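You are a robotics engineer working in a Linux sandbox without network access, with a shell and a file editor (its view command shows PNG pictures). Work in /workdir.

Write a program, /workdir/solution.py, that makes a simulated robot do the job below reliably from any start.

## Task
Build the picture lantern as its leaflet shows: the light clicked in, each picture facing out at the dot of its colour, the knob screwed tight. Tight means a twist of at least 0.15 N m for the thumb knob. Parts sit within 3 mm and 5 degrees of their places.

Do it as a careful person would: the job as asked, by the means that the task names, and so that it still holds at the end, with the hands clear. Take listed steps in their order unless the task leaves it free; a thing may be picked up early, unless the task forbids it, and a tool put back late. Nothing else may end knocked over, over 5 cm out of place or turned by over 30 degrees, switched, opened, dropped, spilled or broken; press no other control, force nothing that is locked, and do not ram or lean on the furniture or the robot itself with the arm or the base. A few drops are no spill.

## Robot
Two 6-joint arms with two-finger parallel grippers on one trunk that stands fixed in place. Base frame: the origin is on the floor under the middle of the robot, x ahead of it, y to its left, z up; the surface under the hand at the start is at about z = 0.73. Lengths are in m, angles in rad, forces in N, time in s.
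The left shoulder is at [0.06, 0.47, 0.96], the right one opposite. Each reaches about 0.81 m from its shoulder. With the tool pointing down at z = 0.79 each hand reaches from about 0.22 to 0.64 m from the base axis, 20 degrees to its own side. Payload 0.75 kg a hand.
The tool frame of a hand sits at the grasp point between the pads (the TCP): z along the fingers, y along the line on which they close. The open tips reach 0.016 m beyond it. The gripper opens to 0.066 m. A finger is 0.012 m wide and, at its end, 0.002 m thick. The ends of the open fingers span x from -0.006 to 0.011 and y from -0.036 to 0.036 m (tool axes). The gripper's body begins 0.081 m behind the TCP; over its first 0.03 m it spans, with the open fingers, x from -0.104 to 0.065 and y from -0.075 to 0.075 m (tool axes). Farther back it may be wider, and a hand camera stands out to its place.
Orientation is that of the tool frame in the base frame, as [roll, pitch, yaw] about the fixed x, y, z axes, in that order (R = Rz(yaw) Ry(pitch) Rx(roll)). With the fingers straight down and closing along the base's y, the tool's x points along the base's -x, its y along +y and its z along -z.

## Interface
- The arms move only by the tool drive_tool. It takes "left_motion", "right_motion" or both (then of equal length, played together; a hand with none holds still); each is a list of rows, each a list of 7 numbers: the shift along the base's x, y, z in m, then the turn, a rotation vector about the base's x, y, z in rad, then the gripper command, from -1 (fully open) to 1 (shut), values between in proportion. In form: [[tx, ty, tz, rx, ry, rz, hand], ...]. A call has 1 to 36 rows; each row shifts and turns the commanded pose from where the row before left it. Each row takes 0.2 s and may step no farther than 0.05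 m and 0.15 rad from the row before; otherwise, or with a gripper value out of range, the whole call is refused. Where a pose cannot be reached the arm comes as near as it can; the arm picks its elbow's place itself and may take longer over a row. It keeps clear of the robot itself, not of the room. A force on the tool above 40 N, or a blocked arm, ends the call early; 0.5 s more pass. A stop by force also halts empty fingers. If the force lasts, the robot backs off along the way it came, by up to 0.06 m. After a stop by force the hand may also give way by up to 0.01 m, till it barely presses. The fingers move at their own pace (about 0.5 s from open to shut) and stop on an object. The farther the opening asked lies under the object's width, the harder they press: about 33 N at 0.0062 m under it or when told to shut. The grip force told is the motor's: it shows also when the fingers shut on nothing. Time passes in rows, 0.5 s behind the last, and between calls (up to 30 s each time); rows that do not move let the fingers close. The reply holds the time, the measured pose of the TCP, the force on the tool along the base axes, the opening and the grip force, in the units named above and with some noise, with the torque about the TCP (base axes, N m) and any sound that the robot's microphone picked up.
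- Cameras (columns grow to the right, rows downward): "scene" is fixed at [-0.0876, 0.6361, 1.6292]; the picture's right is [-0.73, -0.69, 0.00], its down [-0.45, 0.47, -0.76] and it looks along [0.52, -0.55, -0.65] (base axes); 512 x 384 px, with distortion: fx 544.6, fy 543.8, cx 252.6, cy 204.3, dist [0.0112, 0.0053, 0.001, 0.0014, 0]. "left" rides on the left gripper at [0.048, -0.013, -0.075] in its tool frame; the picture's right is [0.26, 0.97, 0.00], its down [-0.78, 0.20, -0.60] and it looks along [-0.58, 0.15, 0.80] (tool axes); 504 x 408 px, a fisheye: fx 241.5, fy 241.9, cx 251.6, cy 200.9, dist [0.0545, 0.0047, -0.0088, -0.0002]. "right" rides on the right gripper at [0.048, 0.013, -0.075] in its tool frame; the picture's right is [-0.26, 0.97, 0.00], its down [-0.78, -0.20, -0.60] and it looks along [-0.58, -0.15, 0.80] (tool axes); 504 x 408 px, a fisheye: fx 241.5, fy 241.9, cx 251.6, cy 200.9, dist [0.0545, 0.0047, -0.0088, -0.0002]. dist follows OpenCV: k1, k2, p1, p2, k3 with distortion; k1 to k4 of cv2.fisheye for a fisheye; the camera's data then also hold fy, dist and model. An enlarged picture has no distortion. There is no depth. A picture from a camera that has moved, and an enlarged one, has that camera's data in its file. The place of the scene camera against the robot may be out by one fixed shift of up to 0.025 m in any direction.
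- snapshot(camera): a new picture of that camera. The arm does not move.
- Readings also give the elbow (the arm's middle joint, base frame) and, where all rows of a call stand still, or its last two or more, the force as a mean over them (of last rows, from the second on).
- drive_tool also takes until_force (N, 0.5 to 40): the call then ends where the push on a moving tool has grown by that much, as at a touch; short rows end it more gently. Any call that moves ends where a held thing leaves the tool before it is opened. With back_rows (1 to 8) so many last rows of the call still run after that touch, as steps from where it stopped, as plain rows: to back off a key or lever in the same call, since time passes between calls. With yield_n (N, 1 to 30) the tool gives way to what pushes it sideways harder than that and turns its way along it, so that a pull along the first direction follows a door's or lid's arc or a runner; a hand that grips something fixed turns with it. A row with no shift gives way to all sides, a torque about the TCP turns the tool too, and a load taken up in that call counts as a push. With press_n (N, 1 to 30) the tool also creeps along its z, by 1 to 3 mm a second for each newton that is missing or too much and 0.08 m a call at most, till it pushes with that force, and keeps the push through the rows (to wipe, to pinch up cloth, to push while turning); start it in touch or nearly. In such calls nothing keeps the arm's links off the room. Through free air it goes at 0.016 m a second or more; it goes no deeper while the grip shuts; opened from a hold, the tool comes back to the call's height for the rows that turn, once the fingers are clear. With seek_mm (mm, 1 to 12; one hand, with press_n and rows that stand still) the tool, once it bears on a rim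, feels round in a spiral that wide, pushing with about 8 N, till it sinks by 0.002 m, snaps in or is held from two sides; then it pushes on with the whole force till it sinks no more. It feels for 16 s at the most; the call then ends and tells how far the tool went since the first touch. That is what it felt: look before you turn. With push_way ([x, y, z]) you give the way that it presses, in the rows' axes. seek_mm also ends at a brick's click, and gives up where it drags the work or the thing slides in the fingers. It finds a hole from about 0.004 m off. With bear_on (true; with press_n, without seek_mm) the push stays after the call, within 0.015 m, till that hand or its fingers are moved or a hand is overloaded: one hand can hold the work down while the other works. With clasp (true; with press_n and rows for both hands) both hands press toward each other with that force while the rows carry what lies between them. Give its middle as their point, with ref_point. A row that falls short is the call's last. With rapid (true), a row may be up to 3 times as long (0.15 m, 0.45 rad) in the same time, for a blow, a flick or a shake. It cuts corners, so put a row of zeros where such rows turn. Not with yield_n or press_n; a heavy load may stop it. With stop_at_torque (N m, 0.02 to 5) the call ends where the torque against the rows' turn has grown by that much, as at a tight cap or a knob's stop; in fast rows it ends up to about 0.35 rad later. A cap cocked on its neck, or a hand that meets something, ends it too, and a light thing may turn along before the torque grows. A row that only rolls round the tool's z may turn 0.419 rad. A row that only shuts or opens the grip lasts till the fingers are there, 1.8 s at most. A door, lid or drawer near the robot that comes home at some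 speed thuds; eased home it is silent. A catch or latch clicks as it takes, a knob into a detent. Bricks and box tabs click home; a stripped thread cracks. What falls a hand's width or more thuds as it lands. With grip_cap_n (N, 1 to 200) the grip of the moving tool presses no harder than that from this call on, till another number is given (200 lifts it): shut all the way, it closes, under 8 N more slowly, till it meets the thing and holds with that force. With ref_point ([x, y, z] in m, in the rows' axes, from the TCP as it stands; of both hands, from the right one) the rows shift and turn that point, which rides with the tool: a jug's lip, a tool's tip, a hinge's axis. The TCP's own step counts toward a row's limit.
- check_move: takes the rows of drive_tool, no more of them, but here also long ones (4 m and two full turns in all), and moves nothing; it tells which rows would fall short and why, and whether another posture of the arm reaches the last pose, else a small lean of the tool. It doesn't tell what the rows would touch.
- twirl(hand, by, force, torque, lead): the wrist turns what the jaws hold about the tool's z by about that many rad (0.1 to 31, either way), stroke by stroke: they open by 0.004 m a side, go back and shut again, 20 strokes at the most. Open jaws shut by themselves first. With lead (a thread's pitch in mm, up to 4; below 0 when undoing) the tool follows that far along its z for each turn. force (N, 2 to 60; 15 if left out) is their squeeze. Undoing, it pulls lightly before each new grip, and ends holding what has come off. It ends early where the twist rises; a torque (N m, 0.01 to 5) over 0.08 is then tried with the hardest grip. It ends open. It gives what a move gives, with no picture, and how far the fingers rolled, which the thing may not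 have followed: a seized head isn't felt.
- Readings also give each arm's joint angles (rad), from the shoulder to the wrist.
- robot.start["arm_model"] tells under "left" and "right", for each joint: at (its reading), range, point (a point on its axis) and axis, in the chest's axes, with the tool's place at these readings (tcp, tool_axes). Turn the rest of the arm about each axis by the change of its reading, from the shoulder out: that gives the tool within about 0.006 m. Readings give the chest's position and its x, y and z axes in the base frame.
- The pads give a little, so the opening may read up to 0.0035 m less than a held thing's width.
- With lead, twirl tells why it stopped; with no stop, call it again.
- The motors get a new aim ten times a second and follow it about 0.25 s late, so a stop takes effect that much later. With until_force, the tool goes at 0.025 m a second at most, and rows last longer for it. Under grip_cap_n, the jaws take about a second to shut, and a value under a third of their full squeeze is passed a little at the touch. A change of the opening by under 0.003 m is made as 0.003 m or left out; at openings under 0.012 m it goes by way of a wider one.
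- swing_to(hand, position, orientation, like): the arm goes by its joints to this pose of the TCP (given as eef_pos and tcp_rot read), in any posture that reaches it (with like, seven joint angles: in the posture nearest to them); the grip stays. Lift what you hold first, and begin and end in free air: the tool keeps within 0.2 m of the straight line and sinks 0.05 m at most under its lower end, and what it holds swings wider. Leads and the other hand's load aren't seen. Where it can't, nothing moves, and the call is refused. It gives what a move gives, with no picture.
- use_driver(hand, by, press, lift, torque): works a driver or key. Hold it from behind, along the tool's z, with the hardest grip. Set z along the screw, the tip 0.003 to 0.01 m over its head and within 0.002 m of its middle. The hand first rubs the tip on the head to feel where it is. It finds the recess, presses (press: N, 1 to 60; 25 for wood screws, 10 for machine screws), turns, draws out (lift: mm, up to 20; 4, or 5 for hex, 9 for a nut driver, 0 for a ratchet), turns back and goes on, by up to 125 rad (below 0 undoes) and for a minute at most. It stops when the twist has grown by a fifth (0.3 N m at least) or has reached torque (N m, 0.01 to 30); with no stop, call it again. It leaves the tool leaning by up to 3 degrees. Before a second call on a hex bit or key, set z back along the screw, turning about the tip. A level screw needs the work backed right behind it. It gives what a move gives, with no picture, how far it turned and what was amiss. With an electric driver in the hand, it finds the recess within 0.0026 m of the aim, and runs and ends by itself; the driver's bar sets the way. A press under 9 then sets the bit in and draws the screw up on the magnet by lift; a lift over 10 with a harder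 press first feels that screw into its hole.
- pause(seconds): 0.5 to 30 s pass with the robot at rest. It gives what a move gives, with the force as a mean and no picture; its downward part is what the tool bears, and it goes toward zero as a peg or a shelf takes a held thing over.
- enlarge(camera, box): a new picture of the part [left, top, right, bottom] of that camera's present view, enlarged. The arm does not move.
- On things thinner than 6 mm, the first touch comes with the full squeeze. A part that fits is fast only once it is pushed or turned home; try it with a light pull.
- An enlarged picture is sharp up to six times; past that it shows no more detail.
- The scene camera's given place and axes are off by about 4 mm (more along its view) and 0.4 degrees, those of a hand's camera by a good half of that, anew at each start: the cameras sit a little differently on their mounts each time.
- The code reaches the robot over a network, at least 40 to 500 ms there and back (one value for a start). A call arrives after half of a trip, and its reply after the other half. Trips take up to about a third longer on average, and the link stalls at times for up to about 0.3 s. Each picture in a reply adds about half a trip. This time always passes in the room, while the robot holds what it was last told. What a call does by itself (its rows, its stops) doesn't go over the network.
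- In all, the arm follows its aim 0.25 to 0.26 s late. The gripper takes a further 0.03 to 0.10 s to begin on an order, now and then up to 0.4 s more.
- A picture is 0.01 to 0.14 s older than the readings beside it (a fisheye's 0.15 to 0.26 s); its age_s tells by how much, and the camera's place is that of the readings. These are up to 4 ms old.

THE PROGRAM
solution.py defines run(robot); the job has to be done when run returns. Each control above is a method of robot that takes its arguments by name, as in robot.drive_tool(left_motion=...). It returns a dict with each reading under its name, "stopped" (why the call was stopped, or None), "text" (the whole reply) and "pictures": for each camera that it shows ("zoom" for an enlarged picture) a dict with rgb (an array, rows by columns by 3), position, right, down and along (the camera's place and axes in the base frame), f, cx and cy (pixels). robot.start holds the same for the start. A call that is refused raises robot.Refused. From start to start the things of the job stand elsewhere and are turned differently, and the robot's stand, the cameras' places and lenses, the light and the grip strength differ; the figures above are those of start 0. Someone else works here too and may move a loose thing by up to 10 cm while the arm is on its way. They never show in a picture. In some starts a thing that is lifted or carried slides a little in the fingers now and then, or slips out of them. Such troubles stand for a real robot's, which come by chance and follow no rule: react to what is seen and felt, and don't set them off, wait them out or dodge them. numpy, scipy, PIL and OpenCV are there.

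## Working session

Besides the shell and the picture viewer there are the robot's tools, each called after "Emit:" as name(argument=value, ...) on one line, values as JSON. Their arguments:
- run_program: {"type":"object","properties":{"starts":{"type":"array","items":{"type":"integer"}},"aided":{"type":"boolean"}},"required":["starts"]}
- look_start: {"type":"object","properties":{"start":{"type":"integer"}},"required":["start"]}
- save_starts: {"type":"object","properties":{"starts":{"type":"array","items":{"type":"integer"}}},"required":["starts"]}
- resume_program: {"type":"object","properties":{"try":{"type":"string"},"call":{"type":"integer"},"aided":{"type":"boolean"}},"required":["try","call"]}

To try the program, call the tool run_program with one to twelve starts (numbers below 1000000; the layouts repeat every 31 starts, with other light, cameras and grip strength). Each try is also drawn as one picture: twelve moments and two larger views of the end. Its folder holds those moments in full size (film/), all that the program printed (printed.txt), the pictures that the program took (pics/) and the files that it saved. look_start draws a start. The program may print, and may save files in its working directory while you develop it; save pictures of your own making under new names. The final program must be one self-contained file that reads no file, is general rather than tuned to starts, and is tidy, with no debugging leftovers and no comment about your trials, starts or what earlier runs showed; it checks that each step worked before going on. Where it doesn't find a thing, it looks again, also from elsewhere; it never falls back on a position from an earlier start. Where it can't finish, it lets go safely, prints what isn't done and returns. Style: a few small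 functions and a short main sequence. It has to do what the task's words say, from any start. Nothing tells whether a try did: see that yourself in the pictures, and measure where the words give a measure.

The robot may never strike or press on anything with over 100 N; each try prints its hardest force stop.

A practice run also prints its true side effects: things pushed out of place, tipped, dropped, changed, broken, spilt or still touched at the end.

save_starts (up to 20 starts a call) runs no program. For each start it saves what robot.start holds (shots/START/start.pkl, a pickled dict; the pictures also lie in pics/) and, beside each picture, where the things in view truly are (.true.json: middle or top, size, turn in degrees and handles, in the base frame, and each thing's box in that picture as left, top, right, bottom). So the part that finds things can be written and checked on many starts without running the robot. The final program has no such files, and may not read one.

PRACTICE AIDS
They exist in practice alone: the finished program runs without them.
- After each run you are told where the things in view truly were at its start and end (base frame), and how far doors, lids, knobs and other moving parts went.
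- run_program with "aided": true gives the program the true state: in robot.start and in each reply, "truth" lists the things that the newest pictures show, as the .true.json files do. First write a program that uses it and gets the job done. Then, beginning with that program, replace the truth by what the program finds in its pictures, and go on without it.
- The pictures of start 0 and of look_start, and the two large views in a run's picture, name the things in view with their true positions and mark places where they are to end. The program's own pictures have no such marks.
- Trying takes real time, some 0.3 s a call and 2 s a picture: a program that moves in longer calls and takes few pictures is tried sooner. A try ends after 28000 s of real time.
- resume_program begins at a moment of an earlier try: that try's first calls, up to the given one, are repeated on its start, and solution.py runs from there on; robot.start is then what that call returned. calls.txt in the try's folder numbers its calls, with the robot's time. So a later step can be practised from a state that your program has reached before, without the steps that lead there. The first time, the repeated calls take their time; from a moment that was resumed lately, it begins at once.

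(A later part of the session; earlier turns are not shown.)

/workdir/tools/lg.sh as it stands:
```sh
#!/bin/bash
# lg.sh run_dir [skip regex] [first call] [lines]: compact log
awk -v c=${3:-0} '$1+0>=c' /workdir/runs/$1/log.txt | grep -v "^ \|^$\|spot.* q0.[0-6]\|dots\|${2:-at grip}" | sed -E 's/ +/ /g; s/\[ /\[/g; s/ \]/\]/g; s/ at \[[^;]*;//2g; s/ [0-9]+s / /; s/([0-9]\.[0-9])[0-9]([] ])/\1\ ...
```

```bash
cd /workdir; cat runs/048_start35/ck.txt | tail -2; bash tools/lg.sh 048_start35 'enter\|at grip' $(tail -1 runs/048_start35/ck.txt | cut -d' ' -f2) 30 | cut -c1-150; cat src/e_kinds.py | sed -n 1,45p
```

```text
post3 429 632.6
panel0 549 763.0
549 obs panel q0.9 at [244.1 29.7 758.4] tilt 0.4 yaw -176.2; base q0.9 post q0.8 post q0.7 post q0.9 post q0.8 mis [-0.2 3.2 3.0] [(0.91)]
549 released [-0.1 0.4 0.1 5.1 0.8 -2.7]
549 splay 0.327
549 CHECKPOINT panel0 549
556 inspect [553, 556] base q0.9 at [288.8 33.8 729.6] tilt 0.3 yaw 4.2;
556 plan panel left 0.521 tilt 0.521
560 refit [560] panel q0.8 at [515.4 261.8 735.6] tilt 0.5 yaw 175.5; [3.9 -2.7 -0.5 8.5 -12.5 1.3]
562 refit [562] panel q0.7 at [515. 263.9 734.1] tilt 0.0 yaw 175.5; [-0.4 2.0 -1.5 -8.6 4.1 1.1]
565 shut 1.7 33.1 [-0.1 0.0 -0.6 -0.4 2.8 6.0]
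568 refit [568] panel q0.8 at [514.5 264.5 775.6] tilt 0.5 yaw 175.7; [-0.0 -0.6 -0.4 -4.4 -0.4 3.0]
571 refit [571] base q0.7 at [289. 30.3 729.4] tilt 0.3 yaw 4.2; [0.2 -3.4 -1.0 0.2 0.8 0.0]
572 STOPPED stopped in row 7 (left hand): the held thing left the tool; the commanded pose is now the measured one
572 SOUND thud
572 RETRY Failure('stopped in row 7 (left hand): the held thing left the tool; the commanded pose is now the measured one') 
582 inspect [579, 582] kit q0.9 at [518.7 324.5 726.9] tilt 0.1 yaw -4.5;
582 rack parts [(0.91), (0.92)]
590 inspect [587, 590] base q0.9 at [289.1 33.8 729.9] tilt 0.2 yaw 4.3;
596 inspect [593, 596] panel q0.2 at [509.1 282.5 914.2] tilt 6.2 yaw -175.6;
596 RETRY Failure("can't make out how the panel lies") 
604 inspect [601, 604] kit q0.9 at [518.7 324.4 726.7] tilt 0.1 yaw -4.5;
604 rack parts [(0.91), (0.91)]
610 inspect [607, 610] base q0.9 at [289. 33.9 729.7] tilt 0.2 yaw 4.3;
616 inspect [613, 616] panel q0.2 at [507.9 278. 915.8] tilt 3.0 yaw 177.8;
616 RETRY Failure("can't make out how the panel lies") 
624 inspect [621, 624] kit q0.9 at [518.7 324.4 726.8] tilt 0.1 yaw -4.5;
624 rack parts [(0.91), (0.91)]
630 inspect [627, 630] base q0.9 at [289. 34. 729.8] tilt 0.2 yaw 4.3;
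636 inspect [633, 636] panel q0.3 at [553.2 289.9 889.3] tilt 9.0 yaw -178.3;
636 RETRY Failure("can't make out how the panel lies") 
644 inspect [641, 644] kit q0.9 at [519. 324.3 726.7] tilt 0.0 yaw -4.5;


# ---------------------------------------------------------------- what is known of the parts

TABLE, BOARD = 0.73, 0.017
WORKPLACE = np.array([0.285, 0.025, TABLE])
STAND = Thing("stand", shape=box((-200, -700, 600), (177, 700, 842)))
TOP = Thing("table", shape=box((190, -900, 600), (900, 900, 730)))
LEAFLET = Thing("leaflet", shape=Shape(20).solid(square((100, 400), 730, (800, 0)), square((40, 400), 1010, (860, 0))))
POST_ROW = -70
IN_RACK = ([("post", pose(np.array([POST_ROW, y, 5]) * MM)) for y in (-90, -30, 30, 90)]
           + [("panel", pose(np.array([x, y, 5]) * MM, rot(np.pi * Z))) for x in (0, 72.5) for y in (-60, 60)])
SHAPES["kit"] = functools.reduce(lambda kit, part: kit.add(SHAPES[part[0]], part[1]), IN_RACK, Shape().add(SHAPES["rack"]))

# how many turns about z look alike; the tilts it may rest in; where it is gripped, its width there, the greatest lean of the grip
Kind = collections.namedtuple("Kind", "turns tilts point width lean", defaults=(None,) * 3)
KINDS = {
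    "kit": Kind(1, (0,)), "rack": Kind(2, (0,)), "tray": Kind(2, (0,)),
    "base": Kind(4, (0,), (48.7, 0, 21.5), 52.6, 50), "post": Kind(4, (0, 25, 90), (0, 0, 68), 18, 120),
    "panel": Kind(2, (0,), (0, 0, 58), 3, 40), "plate": Kind(4, (0, 10), (0, 0, 17), 24, 50),
    "roof": Kind(4, (0, 10), (0, 0, 30.5), 32, 50), "light": Kind(360, (0, 90, 180), (0, 0, 19.5), 44, 180),
    "globe": Kind(360, (0, 40, 90, 180), (0, 0, 21), 39, 180), "knob": Kind(360, (0, 45, 90, 180), (0, 0, 7.5), 27, 180),
}

# size of a patch (mm), and its least and greatest redness, yellowness and brightness
PAINTS = {
    "base": (130, (0.15, 0.26, -0.4), (0.7, 0.9, 1)), "tray": (200, (0.08, 0.13, -0.6), (0.3, 0.4, 0.4)),
    "kit": (150, (-9, -0.25, -1.5), (-0.35, 0.25, 0.1)), "post": (25, (-9, -0.25, -1.5), (-0.35, 0.25, 0.1)),
    "plate": (100, (-0.1, -0.1, 0.2), (0.14, 0.28, 1)), "roof": (100, (-9, -0.25, -0.3), (-0.25, 0.25, 1)),
    "light": (44, (-0.3, -0.3, -9), (0.3, 0.3, -0.45)), "globe": (38, (-0.1, -0.05, 0.1), (0.14, 0.3, 1)),
    "knob": (26, (-0.1, 0.42, -2), (0.8, 9, 1)),
}
HUES = {"orange": (0.6, 0.8), "green": (-0.65, 0.75), "purple": (0.5, -0.85), "blue": (-0.75, -0.65)}


def alike(kind, T, most=360):
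    """All poses that look like this one."""
    count = min(KINDS[kind].turns, most)
    turns = np.tile(np.eye(4), (count, 1, 1))
    turns[:, :3, :3] = spin(Z, np.arange(count) * 2 * np.pi / count)
    return T @ turns


def likest(kind, T, reference):
    poses = alike(kind, T)
```

```bash
cd /workdir; for d in runs/0[2-4]*_start*; do [ -f $d/log.txt ] || continue; awk -v d=${d#runs/} '/ plan /{k=$4; c=$1} /STOPPED.*held thing left/{print d, $1, "kind", k, "since", c}' $d/log.txt; done; echo; for d in runs/03[89]*_start* runs/041* runs/045* runs/048*; do echo -n "${d#runs/}:$(tail -1 $d/ck.txt | cut -d' ' -f1) "; done
```

```text
032_start15 495 kind plate since 478
034_start15 769 kind knob since 599
037_start8 1240 kind knob since 1033
038_start13 1385 kind knob since 1180
038_start13 1428 kind knob since 1180
038_start13 1470 kind knob since 1180
039_start13 1129 kind knob since 943
039_start13 1211 kind knob since 943
039_start6 1156 kind knob since 927
039_start7 1092 kind knob since 996
039_start7 1201 kind knob since 996
041_start10 1075 kind knob since 895
041_start14 1277 kind knob since 1075
041_start16 1183 kind knob since 1000
041_start3 847 kind knob since 834
041_start3 1012 kind knob since 857
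044_start8 1292 kind knob since 898
045_start42 145 kind light since 134
045_start48 865 kind roof since 854
045_start50 174 kind light since 164
048_start35 572 kind panel since 556
048_start75 1207 kind knob since 913
048_start75 1224 kind knob since 913
048_start75 1234 kind knob since 913
048_start75 1253 kind knob since 913
048_start75 1528 kind knob since 913

038_start1:away 038_start13:away 038_start14:roof 038_start15:away 038_start19:find 038_start2:roof 038_start4:roof 038_start5:globe 039_start1:away 039_start10:roof 039_start11: 039_start13:away 039_start14:panel3 039_start19:away 039_start2:away 039_start4:roof 039_start5:away 039_start6:away 039_start7:away 039_start9:find 041_start10:away 041_start11:roof 041_start12:away 041_start14:away 041_start16:away 041_start18:away 041_start3:roof 041_start4:away 041_start8:away 041_start9:away 045_start31:away 045_start32:away 045_start33:away 045_start34:away 045_start36:away 045_start39:away 045_start42:away 045_start44:back 045_start46:away 045_start48:away 045_start49:away 045_start50:away 048_start35:panel0 048_start37:away 048_start38:away 048_start40:away 048_start41:away 048_start43:away 048_start45:away 048_start47:roof 048_start62:back 048_start63:away 048_start64:away 048_start75:roof tail: cannot open 'runs/039_start11/ck.txt' for reading: No such file or directory
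```

```bash
cd /workdir; tail -2 runs/048_start47/ck.txt; bash tools/lg.sh 048_start47 'at grip\|spot' $(tail -1 runs/048_start47/ck.txt | cut -d' ' -f2) 40 | cut -c1-170; echo; tail -2 runs/048_start75/ck.txt;  bash tools/lg.sh 048_start75 'at grip\|spot\|enter\|refit' $(tail -1 runs/048_start75/ck.txt | cut -d' ' -f2) 50 | cut -c1-200
```

```text
plate 892 1186.4
roof 938 1247.3
938 obs roof q0.9 at [294.7 29.9 855.9] tilt 0.5 yaw 103.8; base q0.9 post q0.8 post q0.8 post q0.7 post q0.9 panel q0.8 panel q0.0 panel q0.7 panel q0.0 plate q0.7 mis [
938 released [0.2 0.5 0.6 -3.2 -6. 10.6]
938 CHECKPOINT roof 938
945 inspect [942, 945] knob q0.9 at [447.2 -94.8 745.6] tilt 1.3 yaw -4.9;
945 plan knob right 1.3 tilt 1.3
948 refit [948] knob q0.9 at [447.3 -95.1 745.8] tilt 1.0 yaw 126.0; [0.1 -0.3 -1.4 6.5 -2.2 -3.3]
950 refit [950] knob q0.9 at [448. -94.9 745.8] tilt 0.8 yaw 125.9; [0.6 0.2 -0.0 -1.8 -5.5 -1.7]
953 shut 27.0 32.5 [-0.3 -1.1 -0.5 0.1 3.5 -10.7]
956 refit [956] knob q0.8 at [448.4 -96.5 785.8] tilt 0.8 yaw 125.4; [-0.0 -0.4 0.4 2.3 2.5 -5.4]
959 refit [959] base q0.8 at [293. 33.1 727.1] tilt 0.6 yaw 12.9; [-1.2 3.5 -4.7 -8.9 -7.8 -5.0]
962 refit [962] knob q0.8 at [296.5 30.8 922.7] tilt 0.3 yaw 12.5; [-0.2 0.5 1.2 5.7 -12.6 -3.8]
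964 obs knob q0.8 at [296.5 30.8 922.6] tilt 0.6 yaw 12.5; base q0.9 post q0.9 post q0.9 post q0.9 post q0.0 panel q0.0 panel q0.0 panel q0.8 panel q0.7 roof q0.9 plate q
967 obs knob q0.8 at [294.5 31.9 911.2] tilt 0.4 yaw 12.4; base q0.9 post q0.9 post q0.9 post q0.9 post q0.0 panel q0.0 panel q0.0 panel q0.8 panel q0.7 roof q0.9 plate q
967 align [1.0 -1.1 0.1 3.6 -2.1 -4.5] change [0.7 -0.1 0.0 0.3 -0.6 -2.4]
967 enter 12.136 [1.0 -1.1 3.6 -2.1]
968 enter 11.417 [1.2 -0.2 4.7 -2.1]
969 enter 8.823 [0.3 0.1 4.8 -1.9]
970 enter 3.7 [-0.2 -0.6 -0. 1.2]
971 enter 3.541 [-0.1 -0.3 2.4 -0.3]
972 enter 1.341 [-1.5 1.2 8.3 8.0]
973 enter -0.669 [-1.1 1.2 9.0 3.1]
974 enter -0.698 [-0.8 1.4 10.4 -4.8]
975 enter -0.718 [-0.1 1.6 13.2 -9.6]
977 obs knob q0.8 at [292.7 34.5 898.6] tilt 1.2 yaw 13.0; base q0.9 post q0.9 post q0.9 post q0.9 post q0.0 panel q0.0 panel q0.0 panel q0.8 panel q0.7 roof q0.9 plate q
977 on stud [-1.4 1.4 8.1 14.0 -10.0 5.7]
979 SOUND thud
980 SOUND thud
985 refit [985] base q0.8 at [292.7 30.5 729.1] tilt 0.2 yaw 13.1; [-1.3 -3.8 -4.0 -2.5 1.1 -8.8]
989 obs roof q0.9 at [292.5 32.5 854.4] tilt 0.3 yaw 103.7; base q0.8 post q0.0 post q0.8 post q0.8 post q0.8 panel q0.0 panel q0.7 panel q0.0 panel q0.8 plate q0.8 mis [
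992 refit [992] roof q0.8 at [293.1 29.6 854.5] tilt 0.0 yaw 103.7; [0.6 -2.8 0.1 -5.3 -1.0 1.0]
993 gauge [993] roof q0.9 at [293.1 29.6 854.5] tilt 0.0 yaw 103.7; knob q0.8 base q0.8 gap 11.0 miss [0. 0.4 1.0 3.1 -1.6 15.0] 
993 RETRY Failure("the knob isn't on the stud") 
1001 inspect [998, 1001] knob q0.4 at [303.2 34.4 877.8] tilt 4.1 yaw 103.2;
1099 RETRY Failure("can't find the knob") 
1107 inspect [1104, 1107] knob q0.3 at [302.8 34.2 877.6] tilt 3.0 yaw 103.5;
1205 RETRY Failure("can't find the knob") 
1213 inspect [1210, 1213] knob q0.4 at [284.2 41. 896.2] tilt 0.3 yaw 99.9;
1312 RETRY Failure("can't find the knob") 
1320 inspect [1317, 1320] knob q0.4 at [302.8 34.4 878.] tilt 2.1 yaw 103.9;
1418 RETRY Failure("can't find the knob") 

plate 859 1205.5
roof 906 1267.6
906 obs roof q0.9 at [294.4 28.4 855.5] tilt 0.4 yaw -175.4; base q0.9 post q0.9 post q0.9 post q0.9 post q0.8 panel q0.7 panel q0.7 panel q0.0 panel q0.0 plate q0.6 mis 
906 released [0.9 -0.7 0.7 -6.6 -3.2 2.3]
906 CHECKPOINT roof 906
913 inspect [910, 913] knob q0.9 at [362.4 -301.3 728.5] tilt 0.8 yaw 90.0;
913 plan knob right 0.783 tilt 0.783
922 shut 27.0 31.0 [0.5 -0.8 -0.8 -1.8 -7.3 -0.9]
932 obs knob q0.8 at [296.1 26.5 921.7] tilt 0.8 yaw 79.1; base q0.9 post q0.9 post q0.9 post q0.9 post q0.0 panel q0.7 panel q0.7 panel q0.0 panel q0.0 roof q0.9 plate q
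935 obs knob q0.8 at [295.1 28.7 910.9] tilt 0.4 yaw 79.5; base q0.9 post q0.9 post q0.9 post q0.9 post q0.0 panel q0.7 panel q0.7 panel q0.0 panel q0.0 roof q0.9 plate q
935 align [0.2 -1.4 0.7 -5.1 -3.4 -0.0] change [-0.5 -0.2 0.0 -0.8 -2.5 -0.5]
949 obs knob q0.8 at [293.7 28.4 897.] tilt 1.5 yaw 79.5; base q0.9 post q0.8 post q0.9 post q0.9 post q0.0 panel q0.7 panel q0.7 panel q0.0 panel q0.0 roof q0.9 plate q0
949 on stud [-0.2 -0.6 7.6 -7.5 -20.2 -6.4]
961 obs roof q0.9 at [295.1 31.6 855.] tilt 0.2 yaw -175.8; base q0.9 post q0.0 post q0.9 post q0.9 post q0.9 panel q0.7 panel q0.0 panel q0.8 panel q0.0 plate q0.8 mis [
965 gauge [965] roof q0.9 at [295.4 29.3 855.2] tilt 0.2 yaw -175.6; knob q0.8 base q0.9 gap 6.9 miss [-0.5 0.2 1.6 -3.2 2.4 1.7] 
973 clasp [-0.8 0.7 10.8] 27.0
982 clasp [-0.9 1.4 11.0] 27.0
989 clasp [-0.4 -0.0 9.6] 27.0
1001 twiddle 2.582 [0. 0. 0.1 -0.1 -0.2 -0.1 -0.1 -0.1 -0.1 -0.5 -0.2 -0.6 -0.6] [-0.2 -0.4] 0.119
1007 gauge [1007] roof q0.9 at [295.5 28.7 855.] tilt 0.2 yaw -176.9; knob q0.8 base q0.9 gap 5.7 miss [-0.3 -0.2 1.6 -3. 1.9 -17.2] 
1017 clasp [-0.0 -0.6 6.4] 27.8
1029 twiddle 2.555 [0. 0.3 0.4 0.6 0.7 0.8 0. -0.3 -0.3 -0.4 -0.2 -0.2 -0.2] [0.1 -0.5] 0.109
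1035 gauge [1035] roof q0.9 at [295.5 28.6 855.1] tilt 0.1 yaw -176.8; knob q0.8 base q0.9 gap 4.6 miss [-0.5 -0.2 1.5 -3.1 1.9 -17.2] 
1043 clasp [-0.4 0.0 10.3] 27.0
1055 twiddle 2.547 [0. 0.3 0.4 0.6 0.1 0.3 0.3 0.3 0.2 0.2 0.1 0.1 0.2] [0.6 -1.5] 0.1
1061 gauge [1061] roof q0.9 at [295.3 28.3 855.] tilt 0.1 yaw -176.8; knob q0.8 base q0.9 gap 3.4 miss [-0.4 -0.4 1.5 -3.6 2.0 -16.1] 
1069 clasp [-0.2 1.2 7.6] 27.8
1081 twiddle 2.567 [0. -0.1 -0.1 -0.1 0. -0.5 -0.4 -1.2 -1.4 -1.5 -1.4 -1.3 -1.1] [-1.0 -0.3] 0.11
1087 gauge [1087] roof q0.9 at [296. 29.2 855.1] tilt 0.2 yaw -176.2; knob q0.8 base q0.9 gap 2.3 miss [0.1 0.2 1.5 -3.3 2.6 -7.2] 
1095 clasp [0.2 0.2 11.0] 27.3
1101 clasp [-0.0 0.5 8.7] 27.0
1113 twiddle 2.578 [0. 0.7 0.6 0.6 0.4 0.6 0.3 0.1 -0. -0.7 -0.6 -0.7 -0.8] [0.3 -1.2] 0.091
1119 gauge [1119] roof q0.9 at [295.1 28.4 855.2] tilt 0.2 yaw -177.0; knob q0.8 base q0.9 gap 1.4 miss [-0.6 -0.5 1.5 -3.3 2.1 -19.9] 
1124 clasp [-0.2 0.2 5.9] 27.5
1136 twiddle 2.557 [0. -0.1 -0. -0. -0.3 0.1 -0.2 -0.3 -0.2 -0.7 -0.7 -0.5 -0.7] [0.1 -0.6] 0.14
1142 gauge [1142] roof q0.9 at [295.9 27.5 855.2] tilt 0.2 yaw -176.9; knob q0.8 base q0.9 gap 0.4 miss [-0.1 -0.4 1.6 -4.4 3.1 -20.9] 
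1147 clasp [-0.4 0.9 7.5] 27.0
1159 twiddle 2.562 [0. 0. -0.1 -0.1 -0.2 -0.1 0.2 -0.2 -0.6 -0.8 -0.8 -0.8 -1.] [-0.7 0.8] 0.078
1164 gauge [1164] roof q0.9 at [294.8 30. 855.1] tilt 0.1 yaw -177.1; knob q0.8 base q0.9 gap -0.1 miss [-0.1 -0.0 1.4 -3.2 1.8 -22.4] 
1177 clasp [-0.3 -0.3 6.7] 27.0
1187 tight idle 0.055 [0. 0. 16. 8. 9. 6. 5. 2. -3. -4. -9.] [1.1 -2.6 1.4]
1188 loaded 
1194 gauge [1194] roof q0.9 at [295.4 29.5 855.2] tilt 0.1 yaw -176.6; knob q0.8 base q0.9 gap -0.2 miss [-0.4 0.5 1.6 -3.3 2.7 -14.1] 
1200 clasp [-0.5 -0.5 7.1] 27.0
1207 STOPPED stopped in row 5 (left hand): the held thing left the tool; the commanded pose is now the measured one
1207 twiddle 0.429 [0. 0. 0.1 -0.3 -0.4 -0.2 -0.7] [-0.9 -3.3] -0.049
1213 clasp [-0.1 -0.9 5.3] 25.8
1222 clasp [0.9 -0.3 5.5] 25.8
1224 STOPPED stopped in row 1 (left hand): the held thing left the tool; the commanded pose is now the measured one
1224 twiddle 0.874 [0. 0.2] [-2.8 -1.9] -0.039
1233 clasp [-0.6 0.0 6.5] 26.4
1234 STOPPED stopped in row 5 (left hand): the held thing left the tool; the commanded pose is now the measured one
```

```bash
cd /workdir; for d in runs/03[5-9]*_start* runs/04*_start*; do [ -f $d/log.txt ] || continue; awk -v d=${d#runs/} '/ enter /{e=$4; n++} / align /{n=0} /on stud/{s=$0; sub(/.*on stud/,"",s); w=1; t=""} w&&/SOUND/{t=t " " $NF} w&&/ gauge /{g=$0; sub(/.* gap /,"",g); sub(/ miss.*/,"",g); print d, "enter", e, n, s, "gap", g, t; w=0}' $d/log.txt; done | sed -E 's/ +/ /g' | awk '{print}' | cut -c1-110
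```

```text
035_start0 enter -1.396 9 [ 0.63 -0.46 7.63 -1.97 -4.87 0.37] gap 6.538 twist 8.869 base 743.0/23.0 plate 871.
037_start17 enter -1.573 10 [ 0.33 0.58 8.11 21.55 -2.57 1.99] gap 6.0 twist 38.893 base 743.0/18.0 plate 871.
037_start8 enter -0.841 11 [-0.28 -0.11 7.67 -2.51 -8.01 -4.64] gap 5.7 twist 13.439 base 743.0/-18.0 plate 87
038_start1 enter -2.155 10 [-1.15 -0.4 7.24 18.07 -5. 1.01] gap 2.9 twist -73.737 
038_start13 enter -1.135 14 [ -0.47 -0.15 7.63 -12.6 23.32 -7.72] gap 6.4 twist -2.095 
038_start15 enter -1.225 10 [ 0.69 0.85 7.47 29.71 28.88 -2.84] gap 6.7 twist 17.785 
039_start1 enter -1.74 13 [-0.84 0.08 7.43 16.61 32.67 2.8 ] gap 6.25 twist 15.803 
039_start13 enter -1.294 12 [ 0.24 0.64 7.37 -5.67 15.57 0.37] gap 6.85 twist -3.052 
039_start19 enter -1.018 7 [ -0.32 0.06 7.77 -14.45 5.32 0.9 ] gap 5.8 twist -55.963 
039_start2 enter -0.352 11 [ 0.28 0.72 7.9 16.04 13.22 -0.81] gap 6.35 twist -14.933 
039_start5 enter -1.273 10 [ -0.01 0.26 7.58 7.09 -13.57 -6.81] gap 6.65 twist -60.841 
039_start6 enter -1.972 8 [-0.44 0.09 7.25 -0.23 -6.91 -6.87] gap 6.4 twist -5.557 
039_start7 enter -1.952 13 [ 0.28 0.59 6.24 -24.29 -16.7 7.58] gap 5.85 twist -2.088 
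041_start10 enter -1.344 12 [ -0.73 -0.29 7.65 -12.68 -12.18 3.57] gap 6.2 twist -3.625 
041_start11 enter -2.261 10 [ 0.15 1.23 6.85 -14.45 11.74 -5.66] gap 7.05 twist 3.863 
041_start12 enter -1.341 11 [ -0.41 0.44 6.99 -32.54 3.13 3.69] gap 6.65 twist -6.907 
041_start14 enter -1.438 7 [-0.13 -0.22 8.09 8.76 6.48 0.84] gap 6.4 twist 1.496 
041_start16 enter -1.46 9 [ 0.65 -0.24 7.03 -15.62 8.37 -4.79] gap 6.8 twist -2.297 
041_start18 enter -1.885 9 [-0.15 -0.35 7.5 11.37 -9.27 -0.24] gap 3.0 twist 6.468 
041_start3 enter -1.496 7 [-0.04 0.94 7.71 0.42 10.78 2.94] gap 6.7 twist -0.194 
041_start4 enter -2.143 8 [ 0.69 -0.62 7.98 9.05 -10.94 3.22] gap 5.85 twist 1.462 
041_start8 enter -1.604 10 [-0.9 0.2 7.35 10.58 -5.68 -2.6 ] gap 6.45 twist -24.285 
041_start9 enter -1.361 13 [ 0.59 -0.23 7.29 -23.76 19.51 5.45] gap 6.55 twist 6.671 
042_start8 enter -1.564 11 [-0.08 0.83 7.4 14.32 -3.45 2.94] gap 2.95 
044_start8 enter -1.908 13 [ 0.03 0.04 7.53 19.63 -6.36 6.73] gap 7.1 
045_start31 enter -2.04 12 [ 0.24 -0.29 7.2 11.17 -4.08 1.46] gap 6.75 
045_start32 enter -1.349 11 [ -0.28 0.4 7.38 23.99 -25.52 1.59] gap 7.1 
045_start33 enter -1.418 12 [ 1.12 -0.34 7.19 -15.95 -13.23 6.53] gap 7.65 
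045_start34 enter -1.49 8 [-0.22 0.74 7.76 2.67 22.1 5.55] gap 6.95 
045_start36 enter -1.768 8 [ 0.5 0.1 7.41 -17.52 2.09 -8.08] gap 7.6 
045_start39 enter -1.955 12 [ 0.13 -0.22 7.45 35.54 -3.12 4.99] gap 6.95 
045_start42 enter -1.878 8 [ -0.37 0.06 7.6 9.09 -15.09 -6.69] gap 7.1 
045_start46 enter -1.397 12 [-0.57 -0.27 7.45 17.2 3.66 -2.18] gap 6.95 
045_start48 enter -1.382 12 [ 0.45 0.3 7.45 24.3 -14.01 -7. ] gap 7.3 
045_start49 enter -2.039 7 [-0.02 0.13 7.13 -7.88 9.28 4.97] gap 7.85 
045_start50 enter -1.485 8 [ 0.49 0.17 7.69 6.37 -1.99 8.6 ] gap 6.25 
048_start37 enter -1.418 7 [ -1.02 -0.61 7.01 8.17 -29.23 -1.13] gap 7.05 
048_start38 enter -1.318 7 [ 0.34 -0.26 7.85 -3.48 1.18 4.22] gap 7.0 
048_start40 enter -1.557 9 [ 0.05 -0.21 7.2 20.09 13.33 1.1 ] gap 6.9 
048_start41 enter -1.985 9 [ 0.32 0.14 6.78 2.89 22.27 -7.25] gap 7.6 
048_start43 enter -1.823 6 [ 0.49 -0.9 7.25 9.35 0.48 -2.32] gap 7.15 
048_start45 enter -0.895 8 [ -0.82 0.79 7.5 -17.79 0.7 0.14] gap 6.55 
048_start47 enter -0.718 9 [ -1.47 1.42 8.18 14.09 -10.01 5.77] gap 11.0 thud thud
048_start63 enter -1.327 10 [ -0.12 -0.19 7.82 -14.82 10.6 6.57] gap 6.5 
048_start64 enter -1.62 12 [ -1.06 -1.01 7.06 -16.28 -23.67 -7.27] gap 7.2 
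048_start75 enter -1.231 13 [ -0.26 -0.62 7.68 -7.52 -20.23 -6.43] gap 6.95 
```

```bash
cd /workdir; ls runs/048_start47/o | grep "^097\|^098" | grep png; grep -n "^97[5-9]\|^98[0-2]" runs/048_start47/calls.txt | cut -c1-220 | head; awk '$2>=972 && $2<=982' runs/048_start47/moves.txt | awk '{printf "%s %s F %s %s %s M %s %s %s w %s\n",$1,$2,$15,$16,$17,$18,$19,$20,$21}'
```

```text
0977_observe_knob_210.png
0985_refit_base_211.png
0989_observe_roof_212.png
975:975 1298.8 s drive_tool
976:976 1298.8 s enlarge
977:977 1298.9 s enlarge
978:978 1301.0 s drive_tool
979:979 1302.5 s drive_tool
980:980 1303.9 s drive_tool
981:981 1305.5 s drive_tool
982:982 1307.2 s drive_tool
right 972 F 0.0 0.5 1.2 M -0.07 -0.03 -0.03 w 0.027
right 973 F 1.6 2.9 6.4 M -0.05 0.03 -0.04 w 0.027
right 974 F -0.9 -1.9 4.1 M 0.05 0.0 0.02 w 0.027
right 975 F 2.4 5.5 10.7 M -0.11 0.04 -0.02 w 0.027
right 978 F -2.7 -4.8 3.8 M 0.09 -0.02 0.04 w 0.027
right 979 F 1.2 3.4 1.8 M 0.01 0.05 0.01 w 0.0509
right 980 F -3.6 -7.3 -1.4 M 0.05 0.02 0.04 w 0.0509
right 981 F -5.3 -10.0 -2.0 M 0.04 -0.04 -0.01 w 0.0509
right 982 F -4.6 -10.5 -2.1 M 0.06 -0.02 0.02 w 0.0657
```

```bash
cd /workdir; bash tools/lg.sh 048_start75 'at grip\|spot\|enter\|refit' 1234 60 | cut -c1-190 | sed -E 's/stopped in row.*left the tool.*/left tool/; s/roof q0.. at \[[^]]*\] //; s/knob q0.. base q0..//'; awk '$2>=1172 && $2<=1189' runs/048_start75/moves.txt | awk '{printf "%s F %s %s %s M %s %s %s w %s g %s\n",$2,$15,$16,$17,$18,$19,$20,$21,$22}'
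```

```text
1234 STOPPED left tool
1234 twiddle 1.295 [0.] [-4.1 -2.3] -0.001
1243 clasp [0.7 -2.8 4.6] 27.0
1252 clasp [0.5 1.5 7.8] 26.4
1253 STOPPED left tool
1253 twiddle 1.7 [0.] [-0.9 -1.3] -0.05
1258 gauge [1258] tilt 0.1 yaw -175.8;  gap -0.1 miss [-0.8 6.7 2.3 -4.1 1.3 -0.1] 
1273 clasp [-0.4 0.1 7.9] 27.0
1282 tight idle 0.045 [0. 0. 6. 12. 8. -1. -1. 0. -1. -4.] [0.3 -3.5 1.3]
1283 loaded 
1289 gauge [1289] tilt 0.1 yaw -175.9;  gap -0.2 miss [-1.5 7.8 2.4 -1.5 2.9 -5.8] 
1299 clasp [-0.1 0.3 7.4] 27.0
1302 twiddle -1.311 [0. -0.3 -0.8 -0.5] [-3.3 -4.2] 0.091
1313 clasp [-0.3 0.5 8.9] 27.0
1315 twiddle -0.458 [0. -0.1 1.7] [-1.2 1.6] 0.098
1321 clasp [-0.5 1.5 7.2] 27.0
1322 twiddle -0.069 [0. 1.6] [-0.9 1.4] 0.12
1329 clasp [-0.5 0.1 4.9] 27.5
1339 clasp [0.7 -2.1 5.2] 27.5
1348 clasp [-0.7 -1.2 4.9] 27.5
1355 clasp [-1.0 0.4 5.8] 27.5
1356 twiddle 0.362 [0. 1.6] [-1.2 2.2] 0.13
1364 clasp [-0.6 1.7 8.7] 27.0
1365 twiddle 0.784 [0. 1.7] [0.1 1.7] 0.119
1373 clasp [0.0 1.0 8.1] 27.5
1375 twiddle 1.621 [0. 0.9 2.] [2.0 2.8] 0.129
1380 gauge [1380] tilt 0.1 yaw -178.1;  gap -0.1 miss [-1.8 7.0 2.3 -4.4 3. -39.3] 
1396 clasp [0.7 -0.7 7.5] 27.0
1407 tight idle 0.047 [0. 0. 21. 18. 14. 10. 10. 10. 6. 0. -1. -5.] [1.4 -2.8 1.2]
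1408 loaded 
1414 gauge [1414] tilt 0.1 yaw -176.3;  gap -0.2 miss [-0.8 6.5 2.3 -4.2 1.7 -7.6] 
1423 clasp [-0.0 0.2 6.9] 27.0
1425 twiddle -1.751 [0. -0.9 -2.9] [-1.9 -2.5] 0.109
1435 clasp [0.5 -0.6 6.2] 27.0
1438 twiddle -0.444 [0. -0. -1. -0.3] [-3.0 3.8] 0.069
1445 clasp [0.1 -0.7 6.5] 27.0
1446 twiddle -0.037 [0. 1.3] [-0.9 0.5] 0.15
1454 clasp [-0.3 1.1 9.9] 27.3
1455 twiddle 0.392 [0. 1.2] [0.1 -1.0] 0.127
1465 clasp [-0.5 1.0 6.7] 27.0
1467 twiddle 1.224 [0. 0.6 1.] [0.2 1.7] 0.129
1475 clasp [1.1 -0.3 7.2] 27.0
1476 twiddle 1.6 [0. 2.] [0.4 1.4] 0.15
1481 gauge [1481] tilt 0.1 yaw -177.8;  gap -0.1 miss [-1.5 7.0 2.3 -4.2 2.9 -34.4] 
1493 clasp [0.4 0.0 7.] 27.0
1500 tight idle 0.074 [0. 0. 16. 15. 16. 4. 8. 6.] [1.1 -2.4 1.3]
1501 loaded 
1507 gauge [1507] tilt 0.2 yaw -177.6;  gap -0.1 miss [-2.4 6.8 2.4 -5.5 4.3 -33.8] 
1513 clasp [-0.0 -0.2 8.1] 27.3
1516 twiddle -1.304 [0. -1.7 -2.3 -2.3] [-3.0 -2.7] 0.101
1525 clasp [-0.3 0.1 7.9] 27.3
1528 STOPPED left tool
1528 twiddle -0.003 [0. 0.1 0.4] [-1.3 2.9] 0.038
1537 clasp [-0.2 -1.7 6.0] 27.8
1541 twiddle 1.727 [0. 0.1 0.2 -0. 1.1] [-1.8 0.1] 0.068
1545 RETRY Failure("the roof isn't where it was") 
1552 obs tilt 12.6 yaw -176.5; base q0.7 post q0.0 post q0.4 post q0.8 post q0.8 panel q0.7 panel q0.0 panel q0.8 panel q0.0 plate q0.1 mi
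1552 RETRY Failure('lost sight of the roof') 
1559 obs tilt 12.6 yaw -175.7; base q0.8 post q0.0 post q0.2 post q0.8 post q0.8 panel q0.8 panel q0.0 panel q0.8 panel q0.0 plate q0.1 mis 
1559 RETRY Failure('lost sight of the roof') 
1172 F 0.5 -1.7 1.5 M 0.09 0.03 0.06 w 0.0661 g 0.0
1173 F -2.7 5.3 -0.8 M -0.07 -0.02 0.06 w 0.0661 g 0.0
1174 F 0.0 -1.5 1.1 M -0.08 -0.01 0.03 w 0.0661 g 0.0
1175 F 1.6 -2.0 -1.0 M 0.08 0.05 0.01 w 0.0661 g 0.0
1176 F 0.3 -0.9 0.5 M 0.01 0.14 -0.01 w 0.027 g 31.6
1177 F 1.8 -1.6 -0.6 M 0.0 0.09 -0.04 w 0.027 g 30.9
1178 F 0.3 -3.0 15.2 M 0.02 -0.07 0.03 w 0.027 g 30.8
1179 F 0.3 -2.2 14.3 M -0.02 0.03 0.21 w 0.027 g 31.1
1180 F 2.0 -3.1 14.3 M 0.09 0.02 0.14 w 0.027 g 30.8
1181 F 0.7 -2.5 14.5 M -0.01 0.04 0.14 w 0.027 g 31.3
1182 F 0.2 -1.6 12.7 M -0.01 -0.03 0.11 w 0.027 g 30.7
1183 F 3.3 -4.8 13.6 M 0.06 0.08 0.11 w 0.027 g 31.3
1184 F 2.2 -4.0 13.5 M 0.06 -0.01 0.08 w 0.027 g 31.3
1185 F 2.1 -5.2 12.9 M 0.0 0.0 0.02 w 0.0267 g 31.0
1186 F -0.3 -1.0 9.5 M 0.01 -0.01 0.01 w 0.0264 g 31.1
1187 F 0.9 -1.9 10.1 M 0.0 -0.02 -0.04 w 0.0261 g 31.0
1189 F 1.9 -4.2 0.8 M -0.12 0.0 -0.04 w 0.0261 g 30.9
```

```bash
cd /workdir; grep -h " tight " runs/04[458]*/log.txt | sed -E 's/ +/ /g; s/\. / /g; s/\.\]/]/; s/ [0-9]+s tight//' | cut -c1-150
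```

```text
1150 idle 0.078 [ 0 0 -7 5 9 11 12 12 11 21 23 21 29 26 36] [ 0.46 -1.88 2.56]
1360 idle 0.067 [ 0 0 2 3 0 1 0 -7 -14] [ 1.83 -0.96 1.17]
1452 idle 0.082 [ 0 0 4 3 -0 -0 1 -6 -15 -15] [ 1.94 -2.19 1.36]
1532 idle 0.083 [ 0 0 1 1 2 -1 -1 2 8 11 14 16 27 27 20 11 11 19 32 36] [ 0.98 -3.14 2.58]
1150 idle 0.057 [ 0 0 4 5 9 11 6 9 3 4] [ 1.57 -0.35 1.35]
1223 idle 0.044 [ 0 0 16 15 17 24 16 14 11 8 6 7 8 -3] [ 2.39 -0.45 1.82]
1289 idle 0.042 [ 0 0 15 17 17 22 14 13 13 5 9 -3] [1.79 0.87 1.4 ]
1369 idle 0.034 [ 0 0 21 24 19 24 21 19 18 13 8 6 11 3 4 -4] [ 1.82 -0.44 1.82]
1206 idle 0.07 [ 0 0 9 10 11 2 10 1 15 18 26 26 34] [1.44 1.08 4.01]
1181 idle 0.033 [ 0 0 4 -3 5 -0 4 6 5 4 1 5] [ 0.77 -1.15 6.18]
1255 idle 0.066 [ 0 0 10 8 16 10 16 15 16 21 22 18 20 15 7 10 11] [2.59 1.28 1.31]
1142 idle 0.048 [0 0 3 7 4 5 2 6 3 1 5 2] [1.65 1.26 5.19]
1200 idle 0.06 [ 0 0 1 6 2 11 13 20 26 20 19 25 31 37] [0.99 1.22 2.86]
1265 idle 0.062 [ 0 0 2 -1 3 3 -2 2 3 1 1 1] [ 1.28 -1.37 6.82]
1346 idle 0.072 [ 0 0 12 15 17 16 24 21 21 14 19 19 24 27 30 30] [ 1 -1.67 3.33]
1270 idle 0.064 [ 0 0 12 13 10 -9 1 3 9 20 19 26 31 38] [ 0.93 -1 3.99]
1199 idle 0.047 [ 0 0 5 3 7 1 2 -3 -3 7 1 8] [ 1.19 -0.74 7.63]
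1264 idle 0.062 [ 0 0 9 7 7 3 5 16 11 10 16 22 25 17 25 33 43] [2.54 1.64 2.91]
1345 idle 0.065 [ 0 0 14 19 20 19 18 14 14 20 18 21 23 27 34] [1.38 0.55 1.97]
1359 idle 0.076 [ 0 0 2 1 1 2 4 5 2 3 -1 -1] [-0.7 -0.39 5.42]
1440 idle 0.078 [ 0 0 4 11 14 19 16 20 21 13 14 18 27 36] [-0.69 -1.33 2.34]
1332 idle 0.061 [ 0 0 5 2 5 4 4 6 3 2 4 -0] [ 0.36 -1.6 6.56]
1393 idle 0.063 [ 0 0 17 10 5 14 3 8 6 7 9 8 -2] [ 0.73 -1.73 2.09]
1459 idle 0.075 [ 0 0 17 19 19 16 16 16 7 13 9 -4 -3] [ 0.64 -2.65 2.73]
1531 idle 0.07 [ 0 0 17 22 22 10 14 20 4 2 1 -1] [ 1.33 -2.8 1.87]
1167 idle 0.035 [0 0 9 8 5 7 7 8 2 1 2 7] [1.08 0.35 5.06]
1228 idle 0.044 [ 0 0 12 19 19 21 21 27 26 28 24] [ 2.79 -0.06 1.42]
1203 idle 0.06 [ 0 0 -0 3 0 3 2 2 -2 2 7 7] [1.03 0.09 4.24]
1285 idle 0.076 [ 0 0 1 -2 -2 2 1 -15 4 9 13 18 18 25 26 32] [4.19 0.02 1.67]
1160 idle 0.074 [ 0 0 0 10 9 14 16 20 14 21 13 16 23 27 27 30] [ 0.53 -1.69 3.93]
1169 idle 0.068 [ 0 0 15 20 25 26 24 20 21 22 19 7 9 7 1] [ 0.56 -0.16 0.97]
1144 idle 0.067 [ 0 0 -3 -1 2 0 1 -2 5 4 4 0] [0.08 0.76 4.81]
1197 idle 0.047 [ 0 0 1 9 6 13 15 23 23 29 29] [-1.83 1.38 3.87]
1263 idle 0.071 [ 0 0 10 12 16 20 16 19 19 9 14 20 22 26 26 26 26 11 24 21 21 11] [3.23 1.98 1.37]
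1400 idle 0.07 [ 0 0 10 7 10 14 12 22 21 29 27 26] [ 1.27 -0.12 4.72]
1241 idle 0.048 [0 0 8 3 2 5 8 0 5 1 4 3] [2.63 1.53 6.23]
1317 idle 0.074 [ 0 0 12 15 19 18 14 8 12 13 20 23 22 26 21 23 19 20] [2.9 0.7 1.39]
1196 idle 0.031 [ 0 0 6 12 15 13 16 20 26 23 16 21 32 34] [1.39 1.85 2.29]
1187 idle 0.055 [ 0 0 16 8 9 6 5 2 -3 -4 -9] [ 1.1 -2.62 1.48]
1282 idle 0.045 [ 0 0 6 12 8 -1 -1 0 -1 -4] [ 0.39 -3.57 1.37]
1407 idle 0.047 [ 0 0 21 18 14 10 10 10 6 0 -1 -5] [ 1.44 -2.87 1.28]
1500 idle 0.074 [ 0 0 16 15 16 4 8 6] [ 1.16 -2.41 1.34]
```

```bash
cd /workdir; cat runs/048_start62/ck.txt | tr '\n' ';'; echo; bash tools/lg.sh 048_start62 'at grip\|spot\|enter\|refit\| obs' 0 300 | awk '$1>=140 && $1<=215 || $1>=560' | grep -v "align\|inspect.*base\|CHECK" | cut -c1-130 | head -75
```

```text
cal 62 125.1;find 94 174.7;base 135 248.1;click 250 416.3;globe 293 465.6;drag 314 506.7;post0 353 560.4;post1 391 606.2;post2 425 646.2;post3 462 690.1;panel0 537 775.7;panel1 609 858.3;panel2 791 1041.5;back 811 1081.2;
141 inspect [138, 141] at [543.8 -381.3 736.6] tilt 0.7 yaw -5.8;
141 plan light right 0.747 tilt 0.747
149 shut 42.3 28.5 [-0.5 -0.4 -0.5 -4.8 -2.8 -11.7]
171 sink [0.5 0.3 12.0 1.3 -7.3 3.6]
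172 rubbed [-3.5 -3.1 7.5 -13.3 6.2 6.8]
174 seated? [-2.6 -2.2 8.3 18.0 -20.2 -2.8]
179 released [-2.4 -1.9 6.3 -0.2 -2.1 -4.2]
181 released [0.1 -0.0 8.0 70.7 -97. 0.1]
181 RETRY Failure("the light doesn't sit right") 
191 inspect [188, 191] kit q0.9 at [607.7 237.8 728.9] tilt 0.5 yaw 0.1;
191 rack parts [(0.79), (0.79), (0.78), (0.82), (0.93), (0.91), (0.91), (0.93)]
197 inspect [194, 197] at [296. 16.8 752.2] tilt 5.0 yaw 0.6;
197 plan light right 5.046 tilt 5.046
209 shut 42.6 29.4 [0.4 -0.0 -0.4 2.3 -0.0 -0.4]
582 grooves [0.3 1.2 75.3 -0.2 1.5 82.6]
593 grooves [0.6 0.0 47.2 1.0 0.0 47.7]
604 seated? [0.2 0.3 3.1 6.9 5.2 1.]
604 grooves [0.1 0.3 3.4 0.2 0.3 2.8]
604 splay -0.372
609 released [-0.0 -0.2 -0.3 11.5 3.0 1.1]
609 splay -0.025
616 plan panel left 0.576 tilt 0.576
626 shut 1.8 28.5 [-0.1 -0.2 -0.2 -3.2 -1.5 0.1]
653 grooves [0.2 -0.6 94.1 1.1 -0.4 88.5]
655 seated? [-0.0 1.7 89.9 47.5 -22.4 14.3]
676 grooves [0.7 0.9 81.6 1.0 1.2 88.2]
678 seated? [0.9 1.0 84.9 -82.2 -16.1 4.5]
695 grooves [-0.0 1.2 94.9 -0.1 1.4 88.1]
697 seated? [-0.1 1.4 91.4 83.6 -16.7 -2.1]
717 grooves [1.8 0.9 81.2 1.6 1.2 88.1]
719 seated? [1.7 1.1 84.8 -85.3 -16.6 -0.2]
734 grooves [1.1 1.3 95.9 0.9 1.7 87.9]
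736 seated? [0.9 1.6 91.8 98.8 -25.0 -5.4]
737 RETRY Failure("the panel doesn't go in") 
767 grooves [-0.8 -0.1 82.4 -0.3 0.0 76.0]
775 grooves [-0.3 -0.7 50.0 -0.4 -0.7 51.0]
786 seated? [-0.6 0.3 6.7 13.9 -1.3 7.3]
786 grooves [-0.9 0.3 7.2 -0.3 0.3 6.1]
786 splay 3.529
791 released [-1.6 0.0 0.2 2.2 18.6 0.0]
791 splay -0.13
791 plan panel left 0.576 tilt 0.576
800 shut 1.8 29.2 [1.0 -0.9 0.5 -8.1 -0.3 -3.4]
801 hauled [-0.4 3.3 0.2 1.3 4.3 -3.3]
811 inspect [808, 811] kit q0.6 at [593.6 255.8 727.1] tilt 0.3 yaw 171.5;
811 rack parts [(-0.07)]
825 inspect [822, 825] panel q0.3 at [620.5 170.2 704.1] tilt 5.1 yaw -5.6;
825 RETRY Failure("can't make out how the panel lies") 
839 inspect [836, 839] panel q0.3 at [620.8 170.3 702.3] tilt 5.4 yaw -5.8;
839 RETRY Failure("can't make out how the panel lies") 
853 inspect [850, 853] panel q0.3 at [619.9 170.5 702.4] tilt 5.7 yaw -5.9;
853 RETRY Failure("can't make out how the panel lies") 
867 inspect [864, 867] panel q0.3 at [623.1 170.2 702.9] tilt 4.6 yaw 174.4;
867 RETRY Failure("can't make out how the panel lies") 
881 inspect [878, 881] panel q0.1 at [572.4 190.2 719.2] tilt 6.1 yaw 176.7;
881 RETRY Failure("can't make out how the panel lies") 
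886 Traceback (most recent call last):
<run_path>.Failure: gave up
```

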